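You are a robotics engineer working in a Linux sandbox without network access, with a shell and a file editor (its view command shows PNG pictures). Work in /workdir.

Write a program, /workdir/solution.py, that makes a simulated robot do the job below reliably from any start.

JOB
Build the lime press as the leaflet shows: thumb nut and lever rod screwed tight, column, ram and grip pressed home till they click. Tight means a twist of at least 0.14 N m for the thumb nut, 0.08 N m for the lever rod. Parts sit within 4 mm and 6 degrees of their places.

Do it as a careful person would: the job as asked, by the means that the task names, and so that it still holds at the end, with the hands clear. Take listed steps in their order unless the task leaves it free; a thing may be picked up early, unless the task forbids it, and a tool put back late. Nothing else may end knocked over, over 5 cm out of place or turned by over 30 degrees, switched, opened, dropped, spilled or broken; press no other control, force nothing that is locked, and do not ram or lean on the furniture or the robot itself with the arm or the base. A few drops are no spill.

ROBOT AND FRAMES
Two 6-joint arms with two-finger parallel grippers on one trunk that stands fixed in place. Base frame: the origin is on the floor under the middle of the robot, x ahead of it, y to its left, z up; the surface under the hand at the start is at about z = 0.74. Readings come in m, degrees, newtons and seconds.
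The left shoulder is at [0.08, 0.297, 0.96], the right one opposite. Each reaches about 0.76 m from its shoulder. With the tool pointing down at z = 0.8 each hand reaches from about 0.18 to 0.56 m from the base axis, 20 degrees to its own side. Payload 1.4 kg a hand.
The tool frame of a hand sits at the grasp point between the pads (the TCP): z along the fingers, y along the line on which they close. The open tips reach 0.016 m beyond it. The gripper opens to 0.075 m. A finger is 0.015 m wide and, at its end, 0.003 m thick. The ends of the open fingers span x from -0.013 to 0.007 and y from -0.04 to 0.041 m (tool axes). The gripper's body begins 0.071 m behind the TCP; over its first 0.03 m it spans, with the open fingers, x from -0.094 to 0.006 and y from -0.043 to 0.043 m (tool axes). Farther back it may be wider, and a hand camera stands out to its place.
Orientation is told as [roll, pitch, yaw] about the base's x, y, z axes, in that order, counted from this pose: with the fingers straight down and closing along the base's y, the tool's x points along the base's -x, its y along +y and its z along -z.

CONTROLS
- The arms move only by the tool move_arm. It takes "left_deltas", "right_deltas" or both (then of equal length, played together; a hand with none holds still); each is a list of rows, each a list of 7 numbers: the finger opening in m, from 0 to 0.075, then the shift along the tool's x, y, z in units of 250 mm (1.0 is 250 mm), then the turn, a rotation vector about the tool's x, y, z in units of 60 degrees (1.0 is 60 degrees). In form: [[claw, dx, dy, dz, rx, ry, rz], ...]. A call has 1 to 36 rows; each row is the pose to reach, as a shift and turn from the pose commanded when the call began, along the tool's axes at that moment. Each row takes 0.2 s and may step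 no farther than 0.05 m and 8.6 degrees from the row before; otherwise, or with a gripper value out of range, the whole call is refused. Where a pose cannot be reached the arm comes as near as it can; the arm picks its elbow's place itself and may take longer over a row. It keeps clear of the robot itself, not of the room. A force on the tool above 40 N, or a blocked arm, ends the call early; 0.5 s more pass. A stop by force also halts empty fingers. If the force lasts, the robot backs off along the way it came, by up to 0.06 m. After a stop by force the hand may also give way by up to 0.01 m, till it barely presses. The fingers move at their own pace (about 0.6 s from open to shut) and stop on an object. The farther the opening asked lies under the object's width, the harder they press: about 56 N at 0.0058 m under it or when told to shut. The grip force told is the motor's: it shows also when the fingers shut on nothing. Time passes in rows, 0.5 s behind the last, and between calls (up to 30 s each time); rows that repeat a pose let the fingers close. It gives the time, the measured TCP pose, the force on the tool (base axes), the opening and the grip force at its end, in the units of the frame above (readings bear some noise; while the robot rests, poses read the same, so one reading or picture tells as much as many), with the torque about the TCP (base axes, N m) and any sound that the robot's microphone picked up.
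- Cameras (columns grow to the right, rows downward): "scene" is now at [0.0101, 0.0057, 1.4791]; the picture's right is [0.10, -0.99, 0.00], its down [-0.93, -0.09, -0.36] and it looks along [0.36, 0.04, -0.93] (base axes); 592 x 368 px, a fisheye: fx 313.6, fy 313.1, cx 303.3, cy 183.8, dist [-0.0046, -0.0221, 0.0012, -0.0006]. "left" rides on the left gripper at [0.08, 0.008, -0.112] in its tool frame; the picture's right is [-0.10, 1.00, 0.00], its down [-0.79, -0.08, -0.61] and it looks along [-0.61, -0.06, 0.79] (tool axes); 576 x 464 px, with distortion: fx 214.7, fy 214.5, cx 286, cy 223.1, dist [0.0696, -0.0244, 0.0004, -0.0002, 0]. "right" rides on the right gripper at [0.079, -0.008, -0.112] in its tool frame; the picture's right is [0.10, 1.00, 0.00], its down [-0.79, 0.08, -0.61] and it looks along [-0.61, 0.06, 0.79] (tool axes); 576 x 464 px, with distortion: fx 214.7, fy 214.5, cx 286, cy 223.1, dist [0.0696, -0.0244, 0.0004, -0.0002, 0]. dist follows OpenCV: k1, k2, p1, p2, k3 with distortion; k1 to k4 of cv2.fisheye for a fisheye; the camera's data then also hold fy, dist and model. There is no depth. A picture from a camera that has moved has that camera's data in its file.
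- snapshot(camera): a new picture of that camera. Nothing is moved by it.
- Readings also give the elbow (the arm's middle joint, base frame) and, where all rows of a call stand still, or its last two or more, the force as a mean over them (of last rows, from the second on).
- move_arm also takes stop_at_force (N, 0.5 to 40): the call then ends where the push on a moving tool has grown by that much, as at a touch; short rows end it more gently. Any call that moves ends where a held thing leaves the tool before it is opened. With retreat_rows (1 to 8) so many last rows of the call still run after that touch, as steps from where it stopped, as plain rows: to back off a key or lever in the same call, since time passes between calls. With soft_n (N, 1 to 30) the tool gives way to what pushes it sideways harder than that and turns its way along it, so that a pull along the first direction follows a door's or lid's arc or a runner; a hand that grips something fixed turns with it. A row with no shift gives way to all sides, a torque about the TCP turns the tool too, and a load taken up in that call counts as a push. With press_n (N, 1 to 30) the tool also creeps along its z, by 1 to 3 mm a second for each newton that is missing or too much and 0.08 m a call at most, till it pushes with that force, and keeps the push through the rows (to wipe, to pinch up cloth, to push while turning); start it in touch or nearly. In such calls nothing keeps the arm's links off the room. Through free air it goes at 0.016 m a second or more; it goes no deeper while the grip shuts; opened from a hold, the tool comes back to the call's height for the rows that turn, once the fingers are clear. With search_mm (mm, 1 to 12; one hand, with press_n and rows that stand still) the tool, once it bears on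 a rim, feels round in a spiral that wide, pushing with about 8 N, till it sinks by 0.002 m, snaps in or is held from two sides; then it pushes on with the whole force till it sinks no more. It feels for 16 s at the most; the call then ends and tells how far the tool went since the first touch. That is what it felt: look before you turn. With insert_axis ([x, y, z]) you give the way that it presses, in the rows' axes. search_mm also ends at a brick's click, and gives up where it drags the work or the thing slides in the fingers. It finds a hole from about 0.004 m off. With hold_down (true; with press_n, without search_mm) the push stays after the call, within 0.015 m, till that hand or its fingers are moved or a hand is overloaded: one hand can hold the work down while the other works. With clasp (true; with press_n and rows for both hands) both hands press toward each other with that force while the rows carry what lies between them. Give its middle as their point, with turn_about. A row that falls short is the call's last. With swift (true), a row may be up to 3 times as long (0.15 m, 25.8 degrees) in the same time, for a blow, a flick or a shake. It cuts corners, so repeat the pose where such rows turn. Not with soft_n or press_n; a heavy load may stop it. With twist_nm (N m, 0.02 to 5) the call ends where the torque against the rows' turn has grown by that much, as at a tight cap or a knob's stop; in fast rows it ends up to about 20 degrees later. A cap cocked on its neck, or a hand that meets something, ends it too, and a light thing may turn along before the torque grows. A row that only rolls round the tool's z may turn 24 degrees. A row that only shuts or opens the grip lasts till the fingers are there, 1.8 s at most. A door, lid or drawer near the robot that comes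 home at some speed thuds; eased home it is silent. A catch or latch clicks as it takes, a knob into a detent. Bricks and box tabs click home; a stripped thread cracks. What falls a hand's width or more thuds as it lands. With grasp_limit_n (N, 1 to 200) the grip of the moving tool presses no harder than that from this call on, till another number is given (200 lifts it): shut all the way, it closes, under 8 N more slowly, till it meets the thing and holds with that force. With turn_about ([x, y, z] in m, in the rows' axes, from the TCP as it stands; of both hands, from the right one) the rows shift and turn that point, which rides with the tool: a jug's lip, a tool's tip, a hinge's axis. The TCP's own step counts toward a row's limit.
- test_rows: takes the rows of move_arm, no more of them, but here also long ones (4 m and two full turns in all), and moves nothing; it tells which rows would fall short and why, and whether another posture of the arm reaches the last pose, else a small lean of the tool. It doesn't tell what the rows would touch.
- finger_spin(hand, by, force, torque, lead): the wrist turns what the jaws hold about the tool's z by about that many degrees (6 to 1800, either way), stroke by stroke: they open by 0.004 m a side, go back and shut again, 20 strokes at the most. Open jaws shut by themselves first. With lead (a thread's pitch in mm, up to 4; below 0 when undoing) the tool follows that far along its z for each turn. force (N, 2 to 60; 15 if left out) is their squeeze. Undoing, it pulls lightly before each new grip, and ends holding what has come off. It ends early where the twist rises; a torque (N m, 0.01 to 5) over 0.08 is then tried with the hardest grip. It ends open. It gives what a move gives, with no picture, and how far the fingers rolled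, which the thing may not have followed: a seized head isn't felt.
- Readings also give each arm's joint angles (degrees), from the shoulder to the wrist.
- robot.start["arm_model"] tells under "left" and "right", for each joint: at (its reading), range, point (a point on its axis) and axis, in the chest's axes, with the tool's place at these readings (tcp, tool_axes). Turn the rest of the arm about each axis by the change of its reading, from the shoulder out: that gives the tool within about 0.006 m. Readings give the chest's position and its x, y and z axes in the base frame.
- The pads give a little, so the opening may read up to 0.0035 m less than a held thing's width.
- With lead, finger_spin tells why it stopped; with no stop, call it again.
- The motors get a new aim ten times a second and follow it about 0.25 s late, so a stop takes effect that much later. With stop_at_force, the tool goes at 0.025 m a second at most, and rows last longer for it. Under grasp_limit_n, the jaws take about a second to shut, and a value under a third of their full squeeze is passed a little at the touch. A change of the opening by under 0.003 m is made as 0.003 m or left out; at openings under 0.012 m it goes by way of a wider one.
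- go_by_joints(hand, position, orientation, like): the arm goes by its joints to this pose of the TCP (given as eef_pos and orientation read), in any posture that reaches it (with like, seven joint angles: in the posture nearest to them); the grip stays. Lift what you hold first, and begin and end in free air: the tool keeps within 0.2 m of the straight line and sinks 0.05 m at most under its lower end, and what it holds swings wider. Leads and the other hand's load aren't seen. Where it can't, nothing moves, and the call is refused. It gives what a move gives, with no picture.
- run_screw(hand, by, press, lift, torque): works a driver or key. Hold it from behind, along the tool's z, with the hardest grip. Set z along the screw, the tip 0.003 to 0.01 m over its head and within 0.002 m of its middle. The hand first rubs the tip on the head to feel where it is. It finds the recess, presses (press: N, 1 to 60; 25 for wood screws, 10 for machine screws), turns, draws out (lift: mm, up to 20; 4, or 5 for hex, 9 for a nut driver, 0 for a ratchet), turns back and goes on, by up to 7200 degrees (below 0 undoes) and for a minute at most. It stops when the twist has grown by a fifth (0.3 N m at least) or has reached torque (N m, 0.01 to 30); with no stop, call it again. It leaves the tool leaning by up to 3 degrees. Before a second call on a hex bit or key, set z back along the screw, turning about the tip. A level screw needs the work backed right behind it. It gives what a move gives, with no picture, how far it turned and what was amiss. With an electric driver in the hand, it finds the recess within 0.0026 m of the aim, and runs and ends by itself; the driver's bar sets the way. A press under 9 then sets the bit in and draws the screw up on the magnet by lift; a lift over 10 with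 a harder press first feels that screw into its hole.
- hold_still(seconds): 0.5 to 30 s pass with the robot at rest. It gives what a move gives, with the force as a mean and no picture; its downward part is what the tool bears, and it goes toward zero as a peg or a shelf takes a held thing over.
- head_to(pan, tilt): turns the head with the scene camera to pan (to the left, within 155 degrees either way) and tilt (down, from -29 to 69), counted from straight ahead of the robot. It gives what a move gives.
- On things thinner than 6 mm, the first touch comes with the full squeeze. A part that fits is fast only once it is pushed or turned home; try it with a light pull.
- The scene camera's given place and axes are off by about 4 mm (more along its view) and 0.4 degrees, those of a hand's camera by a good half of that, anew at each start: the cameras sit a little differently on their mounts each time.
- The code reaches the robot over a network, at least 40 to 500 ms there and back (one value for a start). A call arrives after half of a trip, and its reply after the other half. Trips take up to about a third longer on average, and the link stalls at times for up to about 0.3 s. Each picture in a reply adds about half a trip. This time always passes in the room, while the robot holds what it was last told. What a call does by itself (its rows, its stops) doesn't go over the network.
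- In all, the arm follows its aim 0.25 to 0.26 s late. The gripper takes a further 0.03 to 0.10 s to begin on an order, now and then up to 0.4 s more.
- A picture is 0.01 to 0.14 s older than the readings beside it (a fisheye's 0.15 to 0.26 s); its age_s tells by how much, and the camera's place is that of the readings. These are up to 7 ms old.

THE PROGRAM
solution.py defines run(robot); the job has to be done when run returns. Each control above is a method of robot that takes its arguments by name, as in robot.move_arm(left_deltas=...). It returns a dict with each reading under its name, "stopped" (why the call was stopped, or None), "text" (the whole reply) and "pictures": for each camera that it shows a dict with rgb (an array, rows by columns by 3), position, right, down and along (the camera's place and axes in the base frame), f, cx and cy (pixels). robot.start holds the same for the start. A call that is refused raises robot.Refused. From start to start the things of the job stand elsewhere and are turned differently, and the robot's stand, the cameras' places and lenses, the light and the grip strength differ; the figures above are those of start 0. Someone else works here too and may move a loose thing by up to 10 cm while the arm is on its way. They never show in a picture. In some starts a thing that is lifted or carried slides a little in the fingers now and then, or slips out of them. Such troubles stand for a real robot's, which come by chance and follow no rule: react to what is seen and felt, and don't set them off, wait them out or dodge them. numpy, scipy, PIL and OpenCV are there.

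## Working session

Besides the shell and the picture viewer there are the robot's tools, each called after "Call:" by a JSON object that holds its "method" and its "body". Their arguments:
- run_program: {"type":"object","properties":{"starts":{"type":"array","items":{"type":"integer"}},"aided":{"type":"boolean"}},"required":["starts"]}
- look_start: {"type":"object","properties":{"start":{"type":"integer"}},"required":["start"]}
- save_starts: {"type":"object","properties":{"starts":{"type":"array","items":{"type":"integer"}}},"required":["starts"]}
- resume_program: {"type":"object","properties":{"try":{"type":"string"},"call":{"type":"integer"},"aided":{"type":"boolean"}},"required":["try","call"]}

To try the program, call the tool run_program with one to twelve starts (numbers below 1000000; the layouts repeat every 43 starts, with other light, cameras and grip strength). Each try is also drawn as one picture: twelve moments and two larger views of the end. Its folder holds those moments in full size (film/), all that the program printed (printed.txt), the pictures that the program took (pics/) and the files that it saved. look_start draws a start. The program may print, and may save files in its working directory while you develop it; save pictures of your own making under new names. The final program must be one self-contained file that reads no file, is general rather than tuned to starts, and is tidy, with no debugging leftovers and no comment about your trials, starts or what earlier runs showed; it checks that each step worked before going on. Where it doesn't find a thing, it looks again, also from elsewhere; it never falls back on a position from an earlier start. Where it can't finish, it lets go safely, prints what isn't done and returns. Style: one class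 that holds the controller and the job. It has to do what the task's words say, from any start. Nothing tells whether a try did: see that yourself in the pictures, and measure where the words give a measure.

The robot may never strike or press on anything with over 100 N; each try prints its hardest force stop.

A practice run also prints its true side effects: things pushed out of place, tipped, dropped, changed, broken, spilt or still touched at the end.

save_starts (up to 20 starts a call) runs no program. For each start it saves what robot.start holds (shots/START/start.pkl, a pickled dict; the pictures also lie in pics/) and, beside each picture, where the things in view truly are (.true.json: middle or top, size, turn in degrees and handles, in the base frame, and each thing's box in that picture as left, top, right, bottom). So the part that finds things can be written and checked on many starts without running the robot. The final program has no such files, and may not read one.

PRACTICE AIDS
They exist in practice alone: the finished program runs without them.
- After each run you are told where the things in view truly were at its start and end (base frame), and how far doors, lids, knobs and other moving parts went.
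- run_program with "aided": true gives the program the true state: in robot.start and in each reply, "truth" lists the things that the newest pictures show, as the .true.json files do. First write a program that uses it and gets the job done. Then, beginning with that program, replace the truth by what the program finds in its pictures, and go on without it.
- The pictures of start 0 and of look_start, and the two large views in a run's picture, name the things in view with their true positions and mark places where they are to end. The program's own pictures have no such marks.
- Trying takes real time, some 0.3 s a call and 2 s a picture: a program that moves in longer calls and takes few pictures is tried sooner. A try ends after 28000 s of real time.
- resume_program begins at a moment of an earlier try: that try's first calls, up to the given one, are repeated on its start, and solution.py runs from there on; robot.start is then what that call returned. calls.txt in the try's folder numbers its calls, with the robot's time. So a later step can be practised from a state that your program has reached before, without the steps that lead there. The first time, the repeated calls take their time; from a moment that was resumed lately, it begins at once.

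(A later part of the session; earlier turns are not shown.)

```bash
cd /workdir && cat src/d_job.py
```

```text
# ------------------------------------------------------------------ the job

MATERIAL = {"holder": "brown", "ring arm": "green", "gear head": "green", "sleeve": "black", "grip": "black"}
LOOSE = (*MATERIAL, "cup", "strainer", "dome", "nut")


def part(mate, seat, clear, entry, symmetry, grasps, squeeze=40, weight=0.9, catch=0, thread=0, lead=1.38, tight=0):
    """mate: what it goes into or onto. seat: its place on the base. clear, entry: how far above that place it is
    free, and meets its mate. symmetry: the ways in which it fits (0: round). grasps: (x, z, least z of the
    fingers, width, depth on the pads). All in mm; squeeze and weight in N."""
    return Record(mate=mate, seat=pose(np.array(seat) * MM), clear=clear * MM, entry=entry * MM, symmetry=symmetry,
                  grasps=np.array(grasps) * MM, squeeze=squeeze, weight=weight, catch=catch * MM,
                  thread=thread * MM, lead=lead * MM, tight=tight)


PARTS = {
    "column": part("base", (50, 0, 20), 28, 28, 4, [(0, z, 0, 18, 2) for z in (150, 135, 120)], weight=1.8, catch=5),
    "cup": part("base", (-25, 0, 20), 6.2, 6.2, 0, [(0, 40, 0, 51, 4)], 25),
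    "ring arm": part("column", (50, 0, 100), 118, 104, 1, [(0, 23, 0, 32, 13), (-32, 5, 2.5, 22, 12)]),
    "funnel": part("ring arm", (-25, 0, 81), 28, 11, 0, [(0, 34, 31.5, 57, 9)], 25),
    "strainer": part("funnel", (-25, 0, 115.3), 5.7, 5.7, 0, [(0, 11, 8, 57, 9)], 25),
    "dome": part("strainer", (-25, 0, 118.8), 22, 7, 0, [(0, 34, 29.5, 19, 9)]),
    "sleeve": part("column", (50, 0, 134), 84, 70, 4, [(0, 25, 0, 26, 7)]),
    "gear head": part("column", (50, 0, 172), 46, 32, 1, [(0, 20, 0, 31.4, 6), (-72, 20, 0, 28, 6)]),
    "nut": part("column", (50, 0, 204), 14, 14, 0, [(0, 8, 3, 26.5, 8)], thread=8.3, tight=0.14),
    "ram": part("gear head", (-25, 0, 148.5), 55.5, 55.5, 0, [(0, 78, 70, 18, 7)], catch=6),
    "rod": part("gear head", (10, -26, 179), 23, 23, 0, [(0, 46, 0, 16, 5)], thread=8.3, tight=0.08),
    "grip": part("rod", (10, -26, 235), 42, 42, 0, [(0, 30, 0, 23.3, 9), (0, 30, 0, 23.3, 12.5)], catch=8),
}
LIFT = 0.055
PITCHES = (-30, -15, 0, 15, 25, 35, 45, 55, 65, 78, 90, 105, 120)
SOCKETS = {"column": 0.04, "funnel": 0.012, "ram": 0.026, "rod": 0.022}
IN_HOLDER = {"column": (-72, 0, 14), "funnel": (-6, 0, 24), "ram": (48, 0, 14), "rod": (88, 0, 14)}
TRUNK, TRUNK_ROOM = (shape([box(115 + room, 82, 760, 895 + room, 40, y) for y in range(-328, 329, 164)]
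                           + [cone(55 + room, 55 + room, 890, 1560, -30)]) for room in (0, 20))
OPEN = 0.075
FRICTION = np.array([0.3, 0.85, 0.85, 0.6, 0.45, 0.45]) * DEG
PLAY = np.array([0.14, 0, 0, 0, 0.05, 0.03]) * DEG
GIVE = np.array([0.15, 0.1, 0.1, 0.8, 0.6, 0.3]) * DEG
# An arm's calibration: twist of the shoulder, joint offsets, flex per torque of three joints, twist of the tool.
USUAL = np.r_[np.zeros(4), -0.8 * DEG, np.zeros(7), np.array([0.05, 0.04, 0.15]) * DEG, np.zeros(6)]
DOUBT = np.r_[np.array([11, 7, 5]) * MM, np.array([0.3, 0.5, 0.6, 0.6, 0.6, 0.9, 2.8, 2.5, 2.5]) * DEG,
              np.array([0.015, 0.02, 0.12]) * DEG, np.full(3, 1.2 * MM), np.full(3, 0.3 * DEG)]
JITTER = spread(0.5, 0.13)
IDLE_TWIST = 0.055
NEIGHBOURS = shape([box(300, 200, 0, 90, 50, 680), box(150, 200, 0, 300, 300, 750)])
SLID = spread(np.array([3.5, 0.6, 3.5]), np.array([1, 6, 1]))
IN_HAND = spread(np.array([1.2, 0.6, 1.2]), np.array([0.5, 1.2, 0.5]))


class Trouble(Exception):
    """A step did not work out."""


class PressBuilder:
    def __init__(self, robot):
        self.robot = robot
        self.reply = robot.start
        self.random = np.random.default_rng(0)
        self.arms = {side: self.make_arm(side) for side in HANDS}
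        self.things = {}
        self.built = []
        self.clutter = []
        self.racked = list(IN_HOLDER)
        self.mishaps = []
        self.snapped = False

    # -------------------------------------------------------------- knowing where the arms are

    def make_arm(self, side):
        start = self.robot.start
        joints = np.array(start["arm_model"][side]["point"]) + start["chest position"]
        arm = Record(side=side, shoulder=pose((*joints[0, :2], joints[1, 2])), calibration=USUAL.copy(),
                     cov=np.diag(DOUBT ** 2), sightings=[], friction=FRICTION.copy(), bias=np.zeros(6),
                     heading=np.zeros(6), opening=OPEN, held=None, fingers=np.eye(4), trim=np.eye(4),
                     watching=False)
        arm.q = arm.aim = self.read_joints(arm)
        arm.mount = inv(self.read_tool(side)) @ make_view(start["pictures"][side]).pose
        return arm

    def read_tool(self, side):
        turn = Rotation.from_euler("xyz", self.reply[side + "_orientation"], degrees=True)
        return pose(self.reply[side + "_eef_pos"], turn.as_matrix() @ np.diag([-1.0, 1.0, -1.0]))

    def read_joints(self, arm):
        return posture(inv(arm.shoulder) @ self.read_tool(arm.side))

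    def width(self, arm):
        return self.reply[arm.side + "_gripper_width"]

    def tool(self, arm, q=None, calibration=None):
        """Where the tool truly is at these joint angles."""
        q = arm.q if q is None else q
        c = arm.calibration if calibration is None else calibration
        bent = q + c[6:12] + weight_torque(q) * np.r_[0, c[12:15], 0, 0]
        return arm.shoulder @ twist(c[:6]) @ chain(bent)[..., 6, :, :] @ twist(c[15:]) @ arm.trim

    def solve(self, arm, tools):
        """The joint angles at which the tool truly has these poses."""
        c = arm.calibration
        q = posture(inv(arm.shoulder @ twist(c[:6])) @ tools @ inv(twist(c[15:]) @ arm.trim)) - c[6:12]
        return q - weight_torque(q) * np.r_[0, c[12:15], 0, 0]

    def camera(self, arm):
        """The hand camera's true pose in the tool frame."""
        return inv(arm.fingers) @ arm.mount

    def sensitivity(self, arm, q, frame):
        """Twists of the tool, in frame, for each number of the calibration."""
        back = np.linalg.inv(self.tool(arm, q)) @ frame
        change = np.array([inv(frame) @ self.tool(arm, q, arm.calibration + 1e-6 * unit) @ back
                           for unit in np.eye(len(USUAL))])
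        return np.moveaxis(change[..., [0, 1, 2, 2, 0, 1], [3, 3, 3, 1, 2, 0]], 0, -1) / 1e-6

    def doubt(self, arm, frame, touching=False):
        """Covariance of the tool's pose as a twist of frame; a touch bends the arm unseen by the motors."""
        slope = self.sensitivity(arm, arm.q, frame)
        cov = slope @ arm.cov @ slope.T + carried(JITTER, inv(frame) @ self.tool(arm))
        if touching:
            give = adjoint(inv(frame) @ pose(self.tool(arm)[:3, 3])) @ jacobian(arm.q) * GIVE
            cov = cov + give @ give.T
        return cov

    def recalibrate(self, arm):
        """Fits the arm's calibration to all the tool poses that its camera has measured."""
        for _ in range(4):
            info, pull = np.diag(DOUBT ** -2), (USUAL - arm.calibration) / DOUBT ** 2
            for q, tool, weight in arm.sightings:
                error = -untwist(inv(tool) @ self.tool(arm, q))
                slope = self.sensitivity(arm, q, tool)
                weight = weight / (1 + error @ weight @ error / 30) if len(arm.sightings) > 4 else weight
                info, pull = info + slope.T @ weight @ slope, pull + slope.T @ weight @ error
            arm.cov = np.linalg.inv(info)
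            arm.calibration = arm.calibration + arm.cov @ pull

    # -------------------------------------------------------------- moving

    def other(self, arm):
        return self.arms["right" if arm.side == "left" else "left"]

    def take_reply(self, reply):
        self.reply = reply
        self.snapped |= "snap" in reply["text"]
        for arm in self.arms.values():
            read = self.read_joints(arm)
            arm.q = np.clip(arm.q, read - PLAY, read + PLAY)

    def anchor(self, arm):
        """Commands the pose that the arm has, so that the rows start from a known one."""
        side = arm.side
        aim = self.read_joints(arm)
        self.take_reply(self.robot.go_by_joints(hand=side, position=self.reply[side + "_eef_pos"],
                                                orientation=self.reply[side + "_orientation"],
                                                like=self.reply[side + "_joint angles"]))
        arm.aim, arm.heading = aim, np.zeros(6)

    def send(self, arm, aims, **options):
        """Commands these joint angles in turn; gives all that the robot told."""
        steps, last = [], arm.aim
        for aim in aims:
            change = untwist(inv(chain(last)[6]) @ chain(aim)[6])
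            count = 1 + int(max(norm(change[:3]) / 0.04, norm(change[3:]) / (7 * DEG)))
            steps += list(np.linspace(last, aim, count + 1)[1:])
            last = aim
        told = ""
        for first in range(0, len(steps), 36):
            batch = np.array(steps[first:first + 36])
            rows = [[float(arm.opening), *(untwist(T) / np.repeat([0.25, 60 * DEG], 3)).tolist()]
                    for T in inv(chain(arm.aim)[6]) @ chain(batch)[:, 6]]
            self.take_reply(self.robot.move_arm(**{arm.side + "_deltas": rows}, **options))
            arm.aim = batch[-1]
            told += self.reply["text"]
            why, text = self.reply["stopped"], self.reply["text"]
            if why or "out of reach" in text:
                self.anchor(arm)
                if why or any(float(short) > 0.003 for short in re.findall(r"short by ([\d.]+) m", text)):
                    raise Trouble(f"the {arm.side} arm fell short: {why or 'a pose was out of reach'}")
        return told

    def push(self, arm, force, q):
        """What to add to the joints' aims for a downward force through the held part's middle."""
        lever = chain(q)[6, :3, :3] @ apply(arm.held.pose, SHAPES[arm.held.name].middle)
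        return jacobian(q).T @ np.r_[-force * UP, np.cross(lever, -force * UP)] / STIFFNESS

    def holding(self, arm, q):
        """The aim that would keep the arm and its load in this posture if the joints had no friction."""
        laden = arm.held and not arm.opening
        return q + arm.bias - (self.push(arm, PARTS[arm.held.name].weight, q) if laden else 0)

    def drive(self, arm, path, push=0, learn=False, **options):
        """Follows a path of joint angles, leading each joint by its friction; push is added to the aims."""
        aims, last = [], arm.q
        for q in path:
            moving = np.abs(q - last) > 0.04 * DEG
            arm.heading = np.where(moving, np.sign(q - last), arm.heading)
            last = np.where(moving, q, last)
            aims.append(self.holding(arm, q) + arm.heading * (arm.friction + PLAY))
        aims, before = list(np.array(aims) + push), arm.q
        if len(path) > 3:
            arm.q = path[-1] - 3 * PLAY * arm.heading
        told = self.send(arm, aims + aims[-1:], **options)
        if learn:
            moved = np.abs(arm.q - (path[-4] if len(path) > 3 else before)) > 0.3 * DEG
            short = np.clip(path[-1] - arm.q, -DEG, DEG) * moved
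            arm.bias += 0.4 * short
            arm.friction = np.clip(arm.friction + 0.15 * short * arm.heading, 0.3 * FRICTION, 2.5 * FRICTION)
        return told

    def straight(self, arm, start, goal, step=0.01):
        """Joint angles along a straight move of the tool."""
        shift, turn = goal[:3, 3] - start[:3, 3], untwist(inv(start) @ goal)[3:]
        count = 1 + int(max(norm(shift) / step, norm(turn) / (step * 5)))
        path = self.solve(arm, np.array([shifted(start, shift * k) @ twist(np.r_[0, 0, 0, turn * k])
                                         for k in np.arange(1, count + 1) / count]))
        if leeway(path).min() < -1 * DEG:
            raise Trouble(f"the {arm.side} arm cannot reach that far")
        return path

    def slide(self, arm, goal, step=0.01, **options):
        return self.drive(arm, self.straight(arm, self.tool(arm), goal, step), **options)

    def settle(self, arm, goal, point=None, within=0.5 * MM):
        """Trims the tool's pose till a point that rides with it is on the arc that the shoulder dips along."""
        point = goal[:3, 3] if point is None else point
        rider = inv(goal) @ pose(point)
        for _ in range(9):
            error = -untwist(pose(-point) @ self.tool(arm) @ rider)
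            slope = adjoint(pose(self.tool(arm)[:3, 3] - point)) @ jacobian(arm.q)
            weights = np.diag(1 / np.array([within, within, 1.6 * MM, 0.7 * DEG, 0.7 * DEG, 0.8 * DEG]))
            weights[:2, 2] = -slope[:2, 1] / slope[2, 1] / within
            error, slope = weights @ error, weights @ slope
            if max(norm(error[:2]), np.abs(error[2:]).max()) < 1:
                break
            reluctance = np.diag([12.0, 6, 12, 1, 1, 2]) / DEG ** 2
            change = np.linalg.solve(slope.T @ slope + reluctance, slope.T @ error)
            wanted = np.abs(change) > np.array([0.12, 0.12, 0.12, 0.03, 0.03, 0.15]) * DEG
            change[wanted] = np.linalg.solve((slope.T @ slope + reluctance)[np.ix_(wanted, wanted)],
                                             (slope.T @ error)[wanted])
            heading = np.where(wanted, np.sign(change), arm.heading)
            aim = arm.aim + wanted * change + (heading - arm.heading) * (0.7 * arm.friction + PLAY)
            arm.heading = heading
            self.send(arm, [aim])
        extra = arm.aim - self.holding(arm, arm.q) - arm.heading * (arm.friction + PLAY)
        arm.bias += np.clip(0.5 * extra, -DEG / 3, DEG / 3)

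    def dipped(self, q, depth):
        """The posture in which the shoulder alone has lowered the tool by depth."""
        return q - np.eye(6)[1] * depth / jacobian(q)[2, 1]

    def set_fingers(self, arm, opening, **options):
        arm.opening = opening
        return self.send(arm, [arm.aim] * 2, **options)

    # -------------------------------------------------------------- keeping clear

    def bodies(self, names=None):
        return [(SHAPES[name], T) for name, T in self.things.items() if names is None or name in names]

    def balls(self, arm, q, opening, load=None):
        """Centres (by posture) and radii of balls that cover the arm, its hand and a (shape, pose) load."""
        hand = hand_balls(round(opening, 3))
        if load:
            hand = np.vstack([hand, np.c_[apply(load[1], load[0].skin), np.zeros(len(load[0].skin))]])
        tools = self.tool(arm, q)
        joints = (arm.shoulder @ chain(q))[:, :, :3, 3]
        links = [joints[:, j] + k * (joints[:, j + 1] - joints[:, j])
                 for j, count in ((1, 4), (2, 5), (3, 2)) for k in np.arange(1, count + 1) / count]
        centres = hand[:, :3] @ tools[:, :3, :3].transpose(0, 2, 1) + tools[:, None, :3, 3]
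        return np.concatenate([centres, np.stack(links, 1)], 1), np.r_[hand[:, 3], np.full(len(links), 0.045)]

    def load(self, arm):
        return arm.held and (SHAPES[arm.held.name], arm.held.pose)

    def clearance(self, arm, q, opening=None, load=None, without=(), table=True, alone=False):
        """Least distance, up to 5 cm, from everything else in each of these postures."""
        centres, radii = self.balls(arm, q, self.width(arm) if opening is None else opening, load)
        gaps = np.full(centres.shape[:2], 0.05)
        if table:
            gaps = np.minimum(gaps, centres[..., 2] - TABLE - radii)
        radii = np.broadcast_to(radii, gaps.shape)
        for form, T in [*self.bodies(set(self.things) - set(without)), *self.clutter, (TRUNK_ROOM, np.eye(4))]:
            local = apply(inv(T), centres)
            near = norm(np.maximum(np.abs(local - form.middle) - form.size / 2, 0)) - radii < 0.05
            if near.any():
                gaps[near] = np.minimum(gaps[near], distance(form.solids, local[near]) - radii[near])
        if not alone:
            partner = self.other(arm)
            others, sizes = self.balls(partner, partner.q[None], self.width(partner), self.load(partner))
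            for big in (sizes > 0.03, sizes <= 0.03):
                apart = cKDTree(others[0][big]).query(centres, distance_upper_bound=0.16)[0]
                gaps = np.minimum(gaps, apart - sizes[big].max() - radii - 0.01)
        return gaps.min(1)

    def joint_line(self, start, goal):
        """Postures from start to goal, close enough for one row each."""
        tools = chain(np.linspace(start, goal, 9))[:, 6]
        length = max(norm(np.diff(tools[:, :3, 3], axis=0)).sum() / 0.028, np.abs(goal - start).max() / (5 * DEG))
        return np.linspace(start, goal, 2 + int(length))[1:]

    def route(self, arm, goal):
        """A clear path of joint angles to the goal: the direct one, or the shortest detour found."""
        start, load = arm.q, self.load(arm)
        ends = np.array([start, goal])
        tight, tips = 0.8 * self.clearance(arm, ends, load=load) - 2 * MM, chain(ends)[:, 6, :3, 3]

        def slack(postures, margin):
            """Clearance beyond the margin, which is less near a tight start or goal."""
            away = norm(chain(postures)[:, 6, None, :3, 3] - tips)
            return self.clearance(arm, postures, load=load) - np.minimum(margin, (tight + 0.2 * away).min(1))

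        def through(stops, margin):
            path = np.vstack([self.joint_line(a, b) for a, b in zip((start, *stops), (*stops, goal))])
            clear = leeway(path).min() > min(0, leeway(start)) - DEG and all(
                slack(path[k::4], margin).min() > 0 for k in range(min(4, len(path))))
            return path if clear else None

        path = through((), 0.032)
        for margin, scatter in itertools.product((0.032, 0.018), (0.03, 0.05, 0.08, 0.12, 0.16, 0.22)):
            if path is not None:
                break
            share = np.tile([[0.0], [1.0]], (100, 1)) + self.random.normal(0, 0.3, (200, 1))
            tools = self.tool(arm, start + np.clip(share, 0, 1) * (goal - start))
            tools[:, :3, 3] += scatter * (self.random.normal(0, 0.7, (200, 3)) + (-0.2, 0, 0.7))
            tools = np.array([T @ twist(np.r_[0, 0, 0, self.random.normal(0, 2 * scatter, 3)]) for T in tools])
            stops = self.solve(arm, tools)
            good = leeway(stops) > 0
            good[good] = slack(stops[good], margin) > 0.004
            detours = [(stop,) for stop in stops[good]]
            detours += list(zip(stops[0::2][good[0::2]], stops[1::2][good[1::2]]))
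            detours.sort(key=lambda way: norm(np.diff([start, *way, goal], axis=0) * [2, 2, 2, 1, 1, 0.5]).sum())
            path = next((found for way in detours[:60] if (found := through(way, margin)) is not None), None)
        if path is None:
            raise Trouble(f"no clear way for the {arm.side} arm")
        gaps = self.clearance(arm, np.vstack([start, path]), load=load)
        rows = np.ceil(0.044 / np.maximum(np.minimum(gaps[1:], gaps[:-1]), 0.015)).astype(int)
        return np.vstack([np.linspace(a, b, count + 1)[1:] for a, b, count in zip([start, *path], path, rows)])

    def travel(self, arm, goal):
        """Goes round all obstacles to a tool pose."""
        arm.trim, arm.watching = np.eye(4), False
        q = self.solve(arm, goal)
        if leeway(q) < -DEG:
            raise Trouble(f"the {arm.side} arm cannot reach that far")
        path = self.route(arm, q)
        last = path[-2] if len(path) > 1 else arm.q
        self.drive(arm, np.vstack([path[:-1], last + (q - last) * np.array([[0.55], [0.85], [1]])]), learn=True)

    def park(self, arm):
        """Draws the arm back to its own side, out of the way and of the head camera's view."""
        side = 1 if arm.side == "left" else -1
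        goal = tool_pose((0.2, side * 0.56, 1.04), side * 55 * DEG, 35 * DEG)
        if norm(self.tool(arm)[:3, 3] - goal[:3, 3]) > 0.03:
            self.travel(arm, goal)

    # -------------------------------------------------------------- looking

    def look(self, arm):
        """A picture from a hand's camera, with the camera's true pose and the hands blocked out."""
        view = make_view(self.robot.snapshot(camera=arm.side)["pictures"][arm.side])
        read = posture(inv(arm.shoulder) @ view.pose @ inv(arm.mount))
        arm.q = np.clip(arm.q, read - PLAY, read + PLAY)
        view.arm, view.pose = arm, self.tool(arm) @ self.camera(arm)
        for each in self.arms.values():
            block_out_hand(view, self.tool(each), self.width(each))
        return view

    def find_fingers(self, arm, picture):
        """Measures how the fingers sit before the hand's camera."""
        view = make_view(picture)
        view.pose = arm.mount
        seen = fit(view, [(finger_outline(self.width(arm)), np.eye(4))], np.eye(4),
                   spread(np.array([2, 2, 3.2]), 0.2))
        if seen.share > 0.5:
            arm.fingers = twist(seen.step)
        return seen.share > 0.5

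    def places(self):
        """Where everything is, held things too."""
        return {**self.things, **{arm.held.name: self.tool(arm) @ arm.held.pose
                                  for arm in self.arms.values() if arm.held}}

    def fit_things(self, view, names, frame, cov, places=None):
        places = places or self.places()
        return fit(view, [(SHAPES[name], places[name]) for name in names], frame, cov,
                   [(SHAPES[name], T) for name, T in places.items() if name not in names and name in SHAPES])

    def measure(self, views, frame, doubts, touching=None):
        """Corrects the poses of parts, and of the hands that look, against the rest of the press.

        doubts holds a covariance for each part, as a twist of frame. The result holds the corrected places,
        the doubts that are left, the share of each part's edges found in each view, and an overall score.
        """
        cameras = [view.arm for view in views]
        keys = [arm.side for arm in cameras] + list(doubts)
        riders = {arm.held.name: arm.side for arm in cameras if arm.held}
        moves = {key: np.kron([other in (key, riders.get(key)) for other in keys], np.eye(6)) for key in keys}
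        cov = block_diag(*(self.doubt(arm, frame, arm is touching) for arm in cameras), *doubts.values())
        places = {**self.places(), **{arm.side: self.tool(arm) for arm in cameras}}
        press = [name for name in ("base", *self.built) if name not in doubts]
        shares, score = {name: [] for name in doubts}, 0
        for view, names in itertools.product(views, (press, *([name] for name in doubts))):
            name, side = names[0], view.arm.side
            mix = moves.get(name, 0) - moves[side]
            view.pose = places[side] @ self.camera(view.arm)
            prior = mix @ cov @ mix.T + range_doubt(view, SHAPES[name], places[name], frame)
            seen = self.fit_things(view, names, frame, prior, places)
            if seen.share < 0.27 or seen.count < 25:
                continue
            shares.get(name, []).append(seen.share)
            score += seen.share - 0.2
            gain = cov @ mix.T @ np.linalg.inv(prior)
            cov = cov - gain @ (prior - np.linalg.inv(seen.info + np.linalg.inv(prior))) @ gain.T
            places.update({key: nudged(places[key], frame, moves[key] @ gain @ seen.step) for key in keys})
        left = {key: cov[6 * k:6 * k + 6, 6 * k:6 * k + 6] for k, key in enumerate(keys)}
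        return Record(places={key: places[key] for key in keys}, doubts=left, shares=shares, score=score)

    def believe(self, places):
        """Takes over the measured poses of hands and parts."""
        for side, arm in self.arms.items():
            if side in places:
                arm.trim = twist(untwist(arm.trim @ inv(self.tool(arm)) @ places[side]))
            if arm.held and arm.held.name in places:
                arm.held.pose = inv(self.tool(arm)) @ places[arm.held.name]
        self.things.update({name: T for name, T in places.items() if name in self.things})

    def viewpoints(self, arm, point, distances, pitches, rolls=(0,)):
        """Reachable postures in which the hand's camera has a free view of a point."""
        tools = []
        for azimuth, pitch, roll, far in itertools.product(range(-120, 121, 15), pitches, rolls, distances):
            turn = tool_pose((0, 0, 0), azimuth * DEG, pitch * DEG) @ upright(0, 0, 0, roll * DEG)
            tools.append(shifted(turn, point - apply(turn, arm.mount[:3, 3] + far * np.array([-0.26, 0, 0.966]))))
        q = self.solve(arm, np.array(tools))
        q = q[leeway(q) > 6 * DEG]
        return q[self.clearance(arm, q, OPEN) > 0.035] if len(q) else q

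    def calibrate(self, arm):
        """Looks at the base from where the arm's errors are least known; gives the pictures."""
        base, taken = self.things["base"], []
        choices = self.viewpoints(arm, apply(base, (0, 0, 0.02)), (0.24, 0.33), (0, 15, 30, 45), (-60, 0, 60))
        while len(arm.sightings) < 7:
            if not len(choices) or len(taken) > 14:
                raise Trouble(f"the {arm.side} hand's camera does not find the base")
            slopes = self.sensitivity(arm, choices, base) / np.sqrt(np.diag(JITTER))[:, None]
            unknown = np.einsum("nij,jk,nik->n", slopes, arm.cov, slopes)
            best = np.argmax(unknown) if arm.sightings else np.argmin(norm(choices - choices.mean(0)))
            q, choices = choices[best], np.delete(choices, best, 0)
            try:
                self.travel(arm, self.tool(arm, q))
            except Trouble:
                continue
            view, cov = self.look(arm), self.doubt(arm, base)
            taken.append((view, arm.q))
            seen = self.fit_things(view, ["base"], base, cov)
            if seen.share > 0.35 and seen.count > 150:
                held_back = np.linalg.solve(seen.info + 0.02 * np.linalg.inv(cov), np.linalg.solve(cov, seen.step))
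                tool = base @ inv(twist(seen.step + held_back)) @ inv(base) @ self.tool(arm)
                noise = carried(np.linalg.inv(seen.info), inv(tool) @ base) + JITTER
                arm.sightings.append((arm.q, tool, np.linalg.inv(noise)))
                self.recalibrate(arm)
        for view, q in taken:
            view.pose = self.tool(arm, q) @ self.camera(arm)
        return [view for view, _ in taken]
```

```bash
cd /workdir && cat src/e_job.py
```

```text
    # -------------------------------------------------------------- choosing how to hold a part

    def holds(self, name):
        """The ways to hold a part, each with the tool's pose in the part's frame."""
        spec, found = PARTS[name], []
        pitches = PITCHES + (-60, -75, -90, -105, -120) * int(tilt_of(self.things[name]) > 1)
        for (k, (x, z, floor, width, depth)), pitch, azimuth in itertools.product(
                enumerate(spec.grasps), pitches, range(0, 360, 90 if spec.symmetry else 15)):
            tool = tool_pose((x, 0, z), azimuth * DEG, pitch * DEG) @ pose((MM, 0, -depth))
            tool[2, 3] += max(0, floor - apply(tool, finger_slices(0)[0, 0])[:, 2].min())
            hand = hand_balls(round(width + 0.002, 3))
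            if (distance(SHAPES[name].solids, apply(tool, hand[:, :3])) - hand[:, 3]).min() > -0.5 * MM:
                found.append(Record(tool=tool, width=width, opening=min(OPEN, width + 0.02), pitch=pitch,
                                    kind=(k, pitch, azimuth if spec.symmetry == 1 else 0)))
        return found

    def rate(self, arm, name, holds, place, lift):
        """How well each hold can reach a part at this place from above; minus infinity if it cannot."""
        tools = np.array([[shifted(place @ hold.tool, k * lift * UP) for k in (0, 0.3, 0.6, 1)] for hold in holds])
        q = self.solve(arm, tools)
        room = leeway(q).min(1)
        scores = np.full(len(holds), -np.inf)
        for opening in {hold.opening for hold in holds}:
            good = (room > 3 * DEG) & np.array([hold.opening == opening for hold in holds])
            if good.any():
                gap = self.clearance(arm, q[good].reshape(-1, 6), opening, without=[name], table=False, alone=True)
                gap = gap.reshape(-1, 4).min(1)
                centres, radii = self.balls(arm, q[good, 0], opening)
                over = centres[..., 2] - radii - TABLE - np.where(radii > 7.5 * MM, 8 * MM, MM)
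                worth = np.minimum(room[good] / (25 * DEG), 1) + np.minimum(gap / 0.02, 1)
                scores[good] = np.where((gap > 3 * MM) & (over.min(1) > 0), worth, -np.inf)
        lean = np.arctan2(-tools[:, 0, 2, 0], -tools[:, 0, 2, 2]) / DEG
        for side, tool in self.mishaps:
            alike = np.einsum("nij,ij->n", tools[:, 0, :3, :3], tool[:3, :3]) > 1 + 2 * np.cos(25 * DEG)
            scores -= 0.5 * (side == arm.side) * alike * (norm(tools[:, 0, :3, 3] - tool[:3, 3]) < 0.1)
        return scores - np.abs(lean - 25) / 90 - 2 * np.abs(tools[:, 0, 2, 1])

    def seat(self, name):
        """Where a part belongs, given where its mate has come to sit."""
        spec = PARTS[name]
        if spec.mate not in self.built:
            return self.things["base"] @ spec.seat
        return self.things[spec.mate] @ inv(PARTS[spec.mate].seat) @ spec.seat

    def ratings(self, name, holds, place, lift=LIFT):
        return [self.rate(arm, name, holds, place, lift) for arm in self.arms.values()]

    def pair(self, holds, takes, gives):
        """The best arm and holds for a move, from the ratings at both its ends."""
        best = Record(score=-np.inf)
        for arm, first, second in zip(self.arms.values(), takes, gives):
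            for kind in {hold.kind for hold, score in zip(holds, first) if np.isfinite(score)}:
                same = [k for k, hold in enumerate(holds) if hold.kind == kind]
                take, give = same[np.argmax(first[same])], same[np.argmax(second[same])]
                score = first[take] + second[give] + min(first[take], second[give])
                if score > best.score:
                    best = Record(score=score, arm=arm, take=holds[take], give=holds[give])
        return best

    def free_spots(self, name):
        """Places on the table with room around them, the best first."""
        base = self.things["base"]
        spots = bench_grid(base, 0.03)[2:-2, 2:-2].reshape(-1, 3) + 0.005 * UP
        spots = spots[(spots[:, 0] > 0.27) & (spots[:, 0] < 0.52)]
        bodies = self.bodies(set(self.things) - {name}) + self.clutter
        room = np.min([distance(form.solids, apply(inv(T), spots)) for form, T in bodies], 0)
        worth = np.minimum(room, 0.14) - 0.15 * norm(spots[:, :2] - (0.36, np.clip(base[1, 3], -0.05, 0.05)))
        chosen = []
        for k in np.argsort(-worth):
            if room[k] > norm(SHAPES[name].size[:2]) / 2 + 0.015 and all(norm(spots[k] - s) > 0.08 for s in chosen):
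                chosen.append(spots[k])
        return chosen[:8]

    def lift(self, name):
        """How far a part has to rise to be well clear of what it stands in."""
        return 0.045 + SOCKETS[name] if name in self.racked else LIFT

    def foreseen(self, name, holds, place, lift=LIFT):
        """The ratings of holds as they will be at a part's turn, with the parts before it built in."""
        things = self.things
        before = itertools.takewhile(lambda other: other != name, PARTS)
        self.things = {**things, **{other: self.seat(other) for other in before if other not in self.built}}
        ratings = self.ratings(name, holds, place, lift)
        self.things = things
        return ratings

    def plan(self, name, early=False):
        """How to move a part next: to its seat, or else to a place on the table from where that can be done.

        early plans for a part whose turn has not come, and gives None if it can stay where it is till then.
        """
        holds, source, spec = self.holds(name), self.things[name], PARTS[name]
        takes = self.foreseen(name, holds, source, self.lift(name))
        gives = self.foreseen(name, holds, self.seat(name), spec.clear + 0.025)
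        best = self.pair(holds, takes, gives)
        best.stop = None
        if early and np.max(takes) > 1:
            return None
        if early:
            takes = self.ratings(name, holds, source)
        if best.score < 2.6 and name not in self.racked:
            middle, lying = apply(source, SHAPES[name].middle), tilt_of(source) > 1
            turns = range(0, 360, 30) if spec.symmetry == 1 or lying else (0, 30, 60) if spec.symmetry else (0,)
            for spot, turn in itertools.product(self.free_spots(name), turns):
                stop = upright(*spot[:2], 0, turn * DEG) @ shifted(source, -middle * (1, 1, 0))
                stop[2, 3] += TABLE - apply(stop, SHAPES[name].skin)[:, 2].min()
                first = self.pair(holds, takes, self.ratings(name, holds, stop))
                if first.score - 0.5 > best.score:
                    then = self.pair(holds, self.foreseen(name, holds, stop), gives)
                    first.score, first.stop = min(first.score + 1, then.score) - 1.5, stop
                    best = max(best, first, key=lambda way: way.score)
        if early and best.stop is None:
            return None
        if not np.isfinite(best.score):
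            raise Trouble(f"neither hand can bring the {name} to its place")
        return best

    # -------------------------------------------------------------- taking a part

    def grasp(self, arm, name, hold):
        """Comes down on a part from above and shuts the fingers on it."""
        goal = self.things[name] @ hold.tool
        self.slide(arm, shifted(goal, (LIFT - 0.01) * UP))
        self.slide(arm, shifted(goal, MM * UP), learn=True)
        self.settle(arm, goal, within=0.8 * MM)
        self.set_fingers(arm, 0.0, grasp_limit_n=PARTS[name].squeeze)
        if abs(self.width(arm) - hold.width + 0.5 * MM) > 4 * MM:
            self.set_fingers(arm, hold.opening)
            self.slide(arm, shifted(goal, LIFT * UP))
            raise Trouble(f"the fingers missed the {name}")
        off = untwist(inv(self.tool(arm)) @ self.things.pop(name) @ hold.tool) * [1, 0, 1, 0, 1, 0]
        arm.held = Record(name=name, pose=twist(off) @ inv(hold.tool), width=self.width(arm), cov=IN_HAND)

    def take(self, name, plan):
        """Picks a part up as planned; does not if a close look shows it elsewhere than the plan had it."""
        arm, expected = plan.arm, self.things[name] @ plan.take.tool
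        self.park(self.other(arm))
        arm.opening = plan.take.opening
        self.travel(arm, shifted(expected, LIFT * UP))
        self.sight_part(arm, name)
        change = untwist(inv(expected) @ self.things[name] @ plan.take.tool)
        if norm(change[:3]) > 9 * MM or norm(change[3:]) > 7 * DEG:
            return False
        source, lift = self.things[name], self.lift(name)
        self.grasp(arm, name, plan.take)
        self.racked = [other for other in self.racked if other != name]
        if self.is_entered(arm):
            return True
        self.raise_load(arm, source[2, 3] + lift)
        if lift == LIFT and norm((plan.take.tool @ arm.held.pose)[:3, 3]) > 0.012:
            self.put_down(arm, source)
            return False
        arm.held.pose = arm.held.pose @ plan.take.tool @ inv(plan.give.tool)
        return True

    def check_hold(self, arm, view):
        """Looks whether the held part has slid in the fingers."""
        held, tool, places = arm.held, self.tool(arm), self.places()
        form, view.pose = SHAPES[held.name], tool @ self.camera(arm)
        blur = range_doubt(view, form, tool @ held.pose, tool)
        usual = self.fit_things(view, [held.name], tool, IN_HAND + blur)
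        best, sinking = usual.share + usual.across + 0.13, tool[:3, :3].T @ -UP * (1, 0, 1)
        for start in [shifted(held.pose, depth * sinking) for depth in np.arange(0, 0.05, 0.008)]:
            if not is_pinched(form, shifted(start, -4 * MM * sinking), self.width(arm)):
                break
            seen = self.fit_things(view, [held.name], tool, SLID + blur, {**places, held.name: tool @ start})
            slid = twist(SLID @ np.linalg.solve(SLID + blur, seen.step)) @ start
            worth = (seen.share + seen.across) * min(1, 1.3 * seen.count / max(usual.count, 1))
            if worth > max(best, 0.65) and is_pinched(form, slid, self.width(arm)):
                best, held.pose, held.cov = worth, slid, 0.3 * SLID

    def raise_load(self, arm, level):
        """Lifts the held part straight up till a look shows it at this level."""
        for _ in range(3):
            rise = level - (self.tool(arm) @ arm.held.pose)[2, 3]
            if rise < 0.01:
                break
            self.slide(arm, shifted(self.tool(arm), rise * UP), learn=True)
            self.check_hold(arm, self.look(arm))

    def release(self, arm, lift=LIFT):
        """Leaves the held part where it is and rises."""
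        name, tool = arm.held.name, self.tool(arm)
        self.things[name] = tool @ arm.held.pose
        self.set_fingers(arm, min(OPEN, arm.held.width + 0.018))
        arm.held = None
        self.slide(arm, shifted(tool, lift * UP))

    def put_down(self, arm, place):
        name, goal = arm.held.name, place @ inv(arm.held.pose)
        self.travel(arm, shifted(goal, LIFT * UP))
        self.slide(arm, shifted(goal, 6 * MM * UP), learn=True)
        self.slide(arm, shifted(goal, -2 * MM * UP), 0.003)
        self.release(arm)
        self.things[name] = shifted(place, (self.things[name] - place)[:3, 3] * (1, 1, 0))

    def fetch(self, name, early=False):
        """Takes a part in a hold that also reaches its seat, setting it down and taking it anew if need be."""
        for _ in range(6):
            if name not in self.things:
                self.search("holder" if name in self.racked else name)
            plan = self.plan(name, early)
            if plan is None:
                return None
            if self.take(name, plan):
                if plan.stop is None:
                    return plan.arm
                self.put_down(plan.arm, plan.stop)
        raise Trouble(f"the {name} cannot be brought into a good hold")

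    # -------------------------------------------------------------- fitting a part

    def watch(self, watcher, point):
        """Brings the free hand's camera to a new place from where it sees a point across the other's view."""
        arm = self.other(watcher)
        choices = self.viewpoints(watcher, point, (0.2, 0.25, 0.31), (35, 50, 65))
        if not len(choices):
            return
        eyes = (self.tool(watcher, choices) @ watcher.mount)[:, :3, 3] - point
        own = (self.tool(arm) @ arm.mount)[:3, 3] - point
        worth = np.abs(eyes[:, 0] * own[1] - eyes[:, 1] * own[0]) / norm(eyes) ** 1.5 / norm(own[:2])
        stack = point + np.linspace(0, 0.03, 4)[:, None] * UP
        for k, eye in enumerate(eyes + point):
            covered = [hidden(form.solids, apply(inv(T), stack), apply(inv(T), eye), 4 * MM)
                       for form, T in self.bodies() if distance(form.solids, apply(inv(T), point)) > 0.012]
            worth[k] *= (1 - 0.7 * np.any(covered, 0).mean()) * min(1, norm(choices[k] - watcher.q) / (20 * DEG))
        watcher.opening = OPEN
        for k in np.argsort(-worth)[:3]:
            try:
                self.travel(watcher, self.tool(watcher, choices[k]))
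                watcher.watching = True
                return
            except Trouble:
                continue

    def pictures(self, arm):
        """Pictures from this hand, and from the other if it watches."""
        return [self.look(camera) for camera in [arm] + [self.other(arm)] * self.other(arm).watching]

    def sight_load(self, arm, touching=False):
        """Measures the held part and its mate."""
        held, mate, views = arm.held, PARTS[arm.held.name].mate, self.pictures(arm)
        self.check_hold(arm, views[0])
        frame = pose((self.tool(arm) @ held.pose)[:3, 3])
        doubts = {held.name: carried(held.cov + 0.15 * IN_HAND, inv(frame) @ self.tool(arm))}
        if mate not in ("base", "column"):
            play = spread(np.array([0.4, 0.4, 0.2]), np.array([0.3, 0.3, 0.5 if PARTS[mate].symmetry else 0.01]))
            doubts[mate] = carried(play, inv(frame) @ self.things[mate])
        seen = self.measure(views, frame, doubts, arm if touching else None)
        self.believe(seen.places)
        held.cov = carried(seen.doubts[held.name], inv(self.tool(arm)) @ frame)

    def height(self, arm):
        """How far the held part is above its seat."""
        return (self.tool(arm) @ arm.held.pose)[2, 3] - self.seat(arm.held.name)[2, 3]

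    def is_over_seat(self, arm):
        return norm((self.tool(arm) @ arm.held.pose - self.seat(arm.held.name))[:2, 3]) < 0.015

    def is_entered(self, arm):
        return self.is_over_seat(arm) and self.height(arm) < PARTS[arm.held.name].entry - 4 * MM > 8 * MM

    def over_seat(self, arm, height):
        """The tool's pose with the held part this high above its seat."""
        return self.seat(arm.held.name) @ pose(height * UP) @ inv(arm.held.pose)

    def press(self, arm, force, rows=3):
        """Pushes down with this force, without moving aside."""
        push = self.push(arm, force, arm.q)
        arm.heading = np.clip(push / arm.friction, -1, 1) * [0, 1, 1, 0, 0, 0]
        goal = self.holding(arm, arm.q) + push + arm.heading * arm.friction
        return self.send(arm, [*np.linspace(arm.aim, goal, rows + 1)[1:], goal])

    def probe(self, arm, aside):
        """Sets the held part down at its mate's mouth."""
        entry = PARTS[arm.held.name].entry
        entering = self.solve(arm, shifted(self.over_seat(arm, entry), aside))
        hover = self.tool(arm, self.dipped(entering, -3.5 * MM))
        self.slide(arm, hover, 0.004)
        self.settle(arm, hover, (hover @ arm.held.pose)[:3, 3], 0.5 * MM)
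        self.drive(arm, np.linspace(arm.q, self.dipped(arm.q, self.height(arm) - entry + 4.5 * MM), 5)[1:])

    def stir(self, arm, aside, radius, force=2.5):
        """Spirals out and back with a light push, so that a part that stands on a rim finds the opening."""
        tool = shifted(self.over_seat(arm, min(PARTS[arm.held.name].entry, self.height(arm))), aside)
        turn = np.linspace(0, 1, 28)[1:]
        reach = radius * np.minimum(0.3 + turn, 6 * (1 - turn))
        path = self.solve(arm, np.array([shifted(tool, r * np.array([np.cos(a), np.sin(a), 0]))
                                         for r, a in zip(reach, 6 * np.pi * turn)]))
        self.drive(arm, path, self.push(arm, force, arm.q))

    def sinks(self, arm):
        """Whether a light push takes the held part well into a deep mate."""
        spec = PARTS[arm.held.name]
        if spec.entry - spec.thread < 0.012:
            return False
        if spec.entry - self.height(arm) < 4 * MM:
            self.press(arm, 3.5)
        return spec.entry - self.height(arm) > 5.5 * MM

    def enter(self, arm):
        """Feels the held part into the mouth of its mate."""
        spec = PARTS[arm.held.name]
        for attempt in range(7):
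            aside = np.r_[self.random.normal(0, 0.4 * MM * max(0, attempt - 1), 2), 0]
            self.probe(arm, aside)
            if self.sinks(arm):
                return
            self.stir(arm, aside, (3 + min(attempt, 2)) * MM)
            if self.sinks(arm):
                return
            trim = arm.trim
            self.sight_load(arm, touching=True)
            if spec.entry - self.height(arm) > 3 * MM:
                return
            arm.trim = trim
            self.slide(arm, self.over_seat(arm, spec.entry + 6 * MM), 0.004)
            self.sight_load(arm)
        raise Trouble(f"the {arm.held.name} does not find its way in")

    def bring(self, arm):
        """Carries the held part over its mate and measures both."""
        spec = PARTS[arm.held.name]
        self.travel(arm, self.over_seat(arm, spec.clear + 0.025))
        self.check_hold(arm, self.look(arm))
        self.slide(arm, self.over_seat(arm, spec.clear + 0.009), 0.005, learn=True)
        self.watch(self.other(arm), apply(self.seat(arm.held.name), (spec.clear + 0.01) * UP))
        self.sight_load(arm)
        if spec.clear > spec.entry:
            self.slide(arm, self.over_seat(arm, spec.entry + 0.006), 0.005)

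    def lower(self, arm):
        """Slides the entered part down to its seat, its catch or its thread, rocking it where it sticks."""
        spec, force = PARTS[arm.held.name], 1.5
        rest = spec.catch + spec.thread
        for _ in range(14):
            height = self.height(arm)
            if height < rest + (1.5 if force < 5 else 4) * MM:
                return
            if force > 7:
                self.stir(arm, 0, 2.5 * MM, 4)
                self.sight_load(arm, touching=True)
                force = 3
                continue
            goal = max(rest, height - 0.03)
            self.slide(arm, self.over_seat(arm, goal), 0.006, push=self.push(arm, force, arm.q))
            force += min(3, 0.5 * max(0, self.height(arm) - goal) / MM)
        raise Trouble(f"the {arm.held.name} does not slide down")

    def click(self, arm):
        """Presses the held part home, harder each time, till it snaps in."""
        self.set_fingers(arm, 0.0, grasp_limit_n=200)
        for force in (9, 14, 19, 24, 30):
            if self.snapped:
                break
            self.press(arm, force)
        self.press(arm, 0)
        if not self.snapped:
            raise Trouble(f"the {arm.held.name} does not click")

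    # -------------------------------------------------------------- screwing

    def swung(self, arm, angles, height):
        """Joint angles with the held part over its seat, turned about its axis by each of these angles."""
        seat = self.seat(arm.held.name)
        return self.solve(arm, np.array([seat @ upright(0, 0, height, a) @ inv(arm.held.pose) for a in angles]))

    def swing_room(self, arm):
        """How far the hand can turn with the part to either side."""
        angles = np.arange(-150, 151, 5) * DEG
        q = self.swung(arm, angles, 0.002)
        good = leeway(q) > 7 * DEG
        good[good] = self.clearance(arm, q[good], arm.held.width + 0.013, without=["column", "gear head"]) > 0.006
        middle = len(angles) // 2
        below, above = np.argmin(np.r_[good[middle - 1::-1], False]), np.argmin(np.r_[good[middle + 1:], False])
        return angles[middle - below], angles[middle + above]

    def turn_of(self, arm):
        return yaw_of(inv(self.seat(arm.held.name)) @ self.tool(arm) @ arm.held.pose)

    def swing(self, arm, goal, height, force=0):
        """Turns the hand about the part's axis; gives the twist that is left against tightening."""
        start = self.turn_of(arm)
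        path = self.swung(arm, np.linspace(start, goal, 2 + int(abs(goal - start) / (6.5 * DEG)))[1:], height)
        self.drive(arm, path, np.array([self.push(arm, force, q) for q in path]))
        return self.reply[arm.side + "_moment"][2] - IDLE_TWIST

    def regrip(self, arm, angle, height, squeeze, exact=False):
        """Lets go of a screw, turns back and takes it anew."""
        self.set_fingers(arm, arm.held.width + 0.013)
        self.swing(arm, angle, height - MM)
        goal = self.tool(arm, self.swung(arm, [angle], height)[0])
        if exact or norm(self.tool(arm)[:3, 3] - goal[:3, 3]) > 2.5 * MM:
            bias = arm.bias.copy()
            self.settle(arm, goal, within=MM)
            arm.bias = bias
        self.set_fingers(arm, 0.0, grasp_limit_n=squeeze)
        if abs(self.width(arm) - arm.held.width) > 3.5 * MM:
            raise Trouble(f"the fingers lost the {arm.held.name}")

    def screw(self, arm):
        """Runs the entered part down its thread stroke by stroke and tightens it."""
        spec = PARTS[arm.held.name]
        low, high = self.swing_room(arm)
        left = spec.thread
        while left > -3 * spec.lead:
            left -= (self.turn_of(arm) - low) / (2 * np.pi) * spec.lead
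            resisted = self.swing(arm, low, max(left, 0), 1.5) > 0.9 * spec.tight
            if resisted:
                self.regrip(arm, min(high, low + 30 * DEG), max(left, 0), 200, exact=True)
                start = self.turn_of(arm)
                if any(self.swing(arm, start - k * DEG, max(left, 0)) > 2 * spec.tight for k in range(2, 20, 2)):
                    return
            self.regrip(arm, high, max(left, 0), 25)
        raise Trouble(f"the {arm.held.name} does not get tight")

    # -------------------------------------------------------------- building

    def is_seated(self, arm, name):
        """Measures a part that was let go on the press and tells whether it sits in its place."""
        spec, seat = PARTS[name], self.seat(name)
        for _ in range(3):
            doubt = spread(np.array([1.5, 1.5, 2.5]), np.array([3.5, 3.5, 1 if spec.symmetry else 0.01]))
            seen = self.measure(self.pictures(arm), self.things[name], {name: doubt})
            self.believe(seen.places)
            if seen.shares[name]:
                off = inv(seat) @ self.things[name]
                return norm(apply(off, SHAPES[name].middle) - SHAPES[name].middle) < 3 * MM and tilt_of(off) < 4.5 * DEG
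            self.watch(self.other(arm), apply(seat, SHAPES[name].middle))
        return False

    def fit_in(self, arm):
        """Brings the held part into its seat, makes it fast if it clicks or screws, and lets go."""
        spec = PARTS[arm.held.name]
        if not self.is_entered(arm):
            self.snapped = False
            self.bring(arm)
            self.enter(arm)
        self.lower(arm)
        if spec.catch:
            self.click(arm)
        if spec.thread:
            self.screw(arm)
        self.release(arm, 0.05)

    def recover(self, arm):
        """Brings an arm into a safe state after trouble."""
        self.mishaps.append((arm.side, self.tool(arm)))
        if arm.held:
            self.set_fingers(arm, 0.0, grasp_limit_n=PARTS[arm.held.name].squeeze)
        if arm.held and self.width(arm) < arm.held.width / 2:
            if self.is_entered(arm):
                self.things[arm.held.name] = self.tool(arm) @ arm.held.pose
            self.set_fingers(arm, min(OPEN, arm.held.width + 0.018))
            arm.held = None
        if arm.held and self.is_entered(arm):
            self.sight_load(arm, touching=True)
        elif self.clearance(arm, arm.q[None], load=self.load(arm))[0] < 0.012:
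            self.slide(arm, shifted(self.tool(arm), 0.045 * UP))

    def persist(self, step, *arguments):
        """Tries a step several times, putting things in order after each failure."""
        for tries_left in range(5, -1, -1):
            try:
                return step(*arguments)
            except Trouble as trouble:
                print("Trouble:", trouble)
                for arm in self.arms.values():
                    with contextlib.suppress(Trouble):
                        self.recover(arm)
                if not tries_left:
                    raise

    def install(self, name):
        arm = next((arm for arm in self.arms.values() if arm.held), None) or self.fetch(name)
        self.fit_in(arm)
        if not self.is_seated(arm, name) and not (PARTS[name].catch or PARTS[name].thread):
            raise Trouble(f"the {name} does not sit in its place")
        self.built.append(name)

    def build(self):
        self.survey()
        for name in PARTS:
            if name in self.things and name not in self.racked:
                self.persist(self.fetch, name, True)
        for name in PARTS:
            self.persist(self.install, name)
        for arm in self.arms.values():
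            self.park(arm)
```

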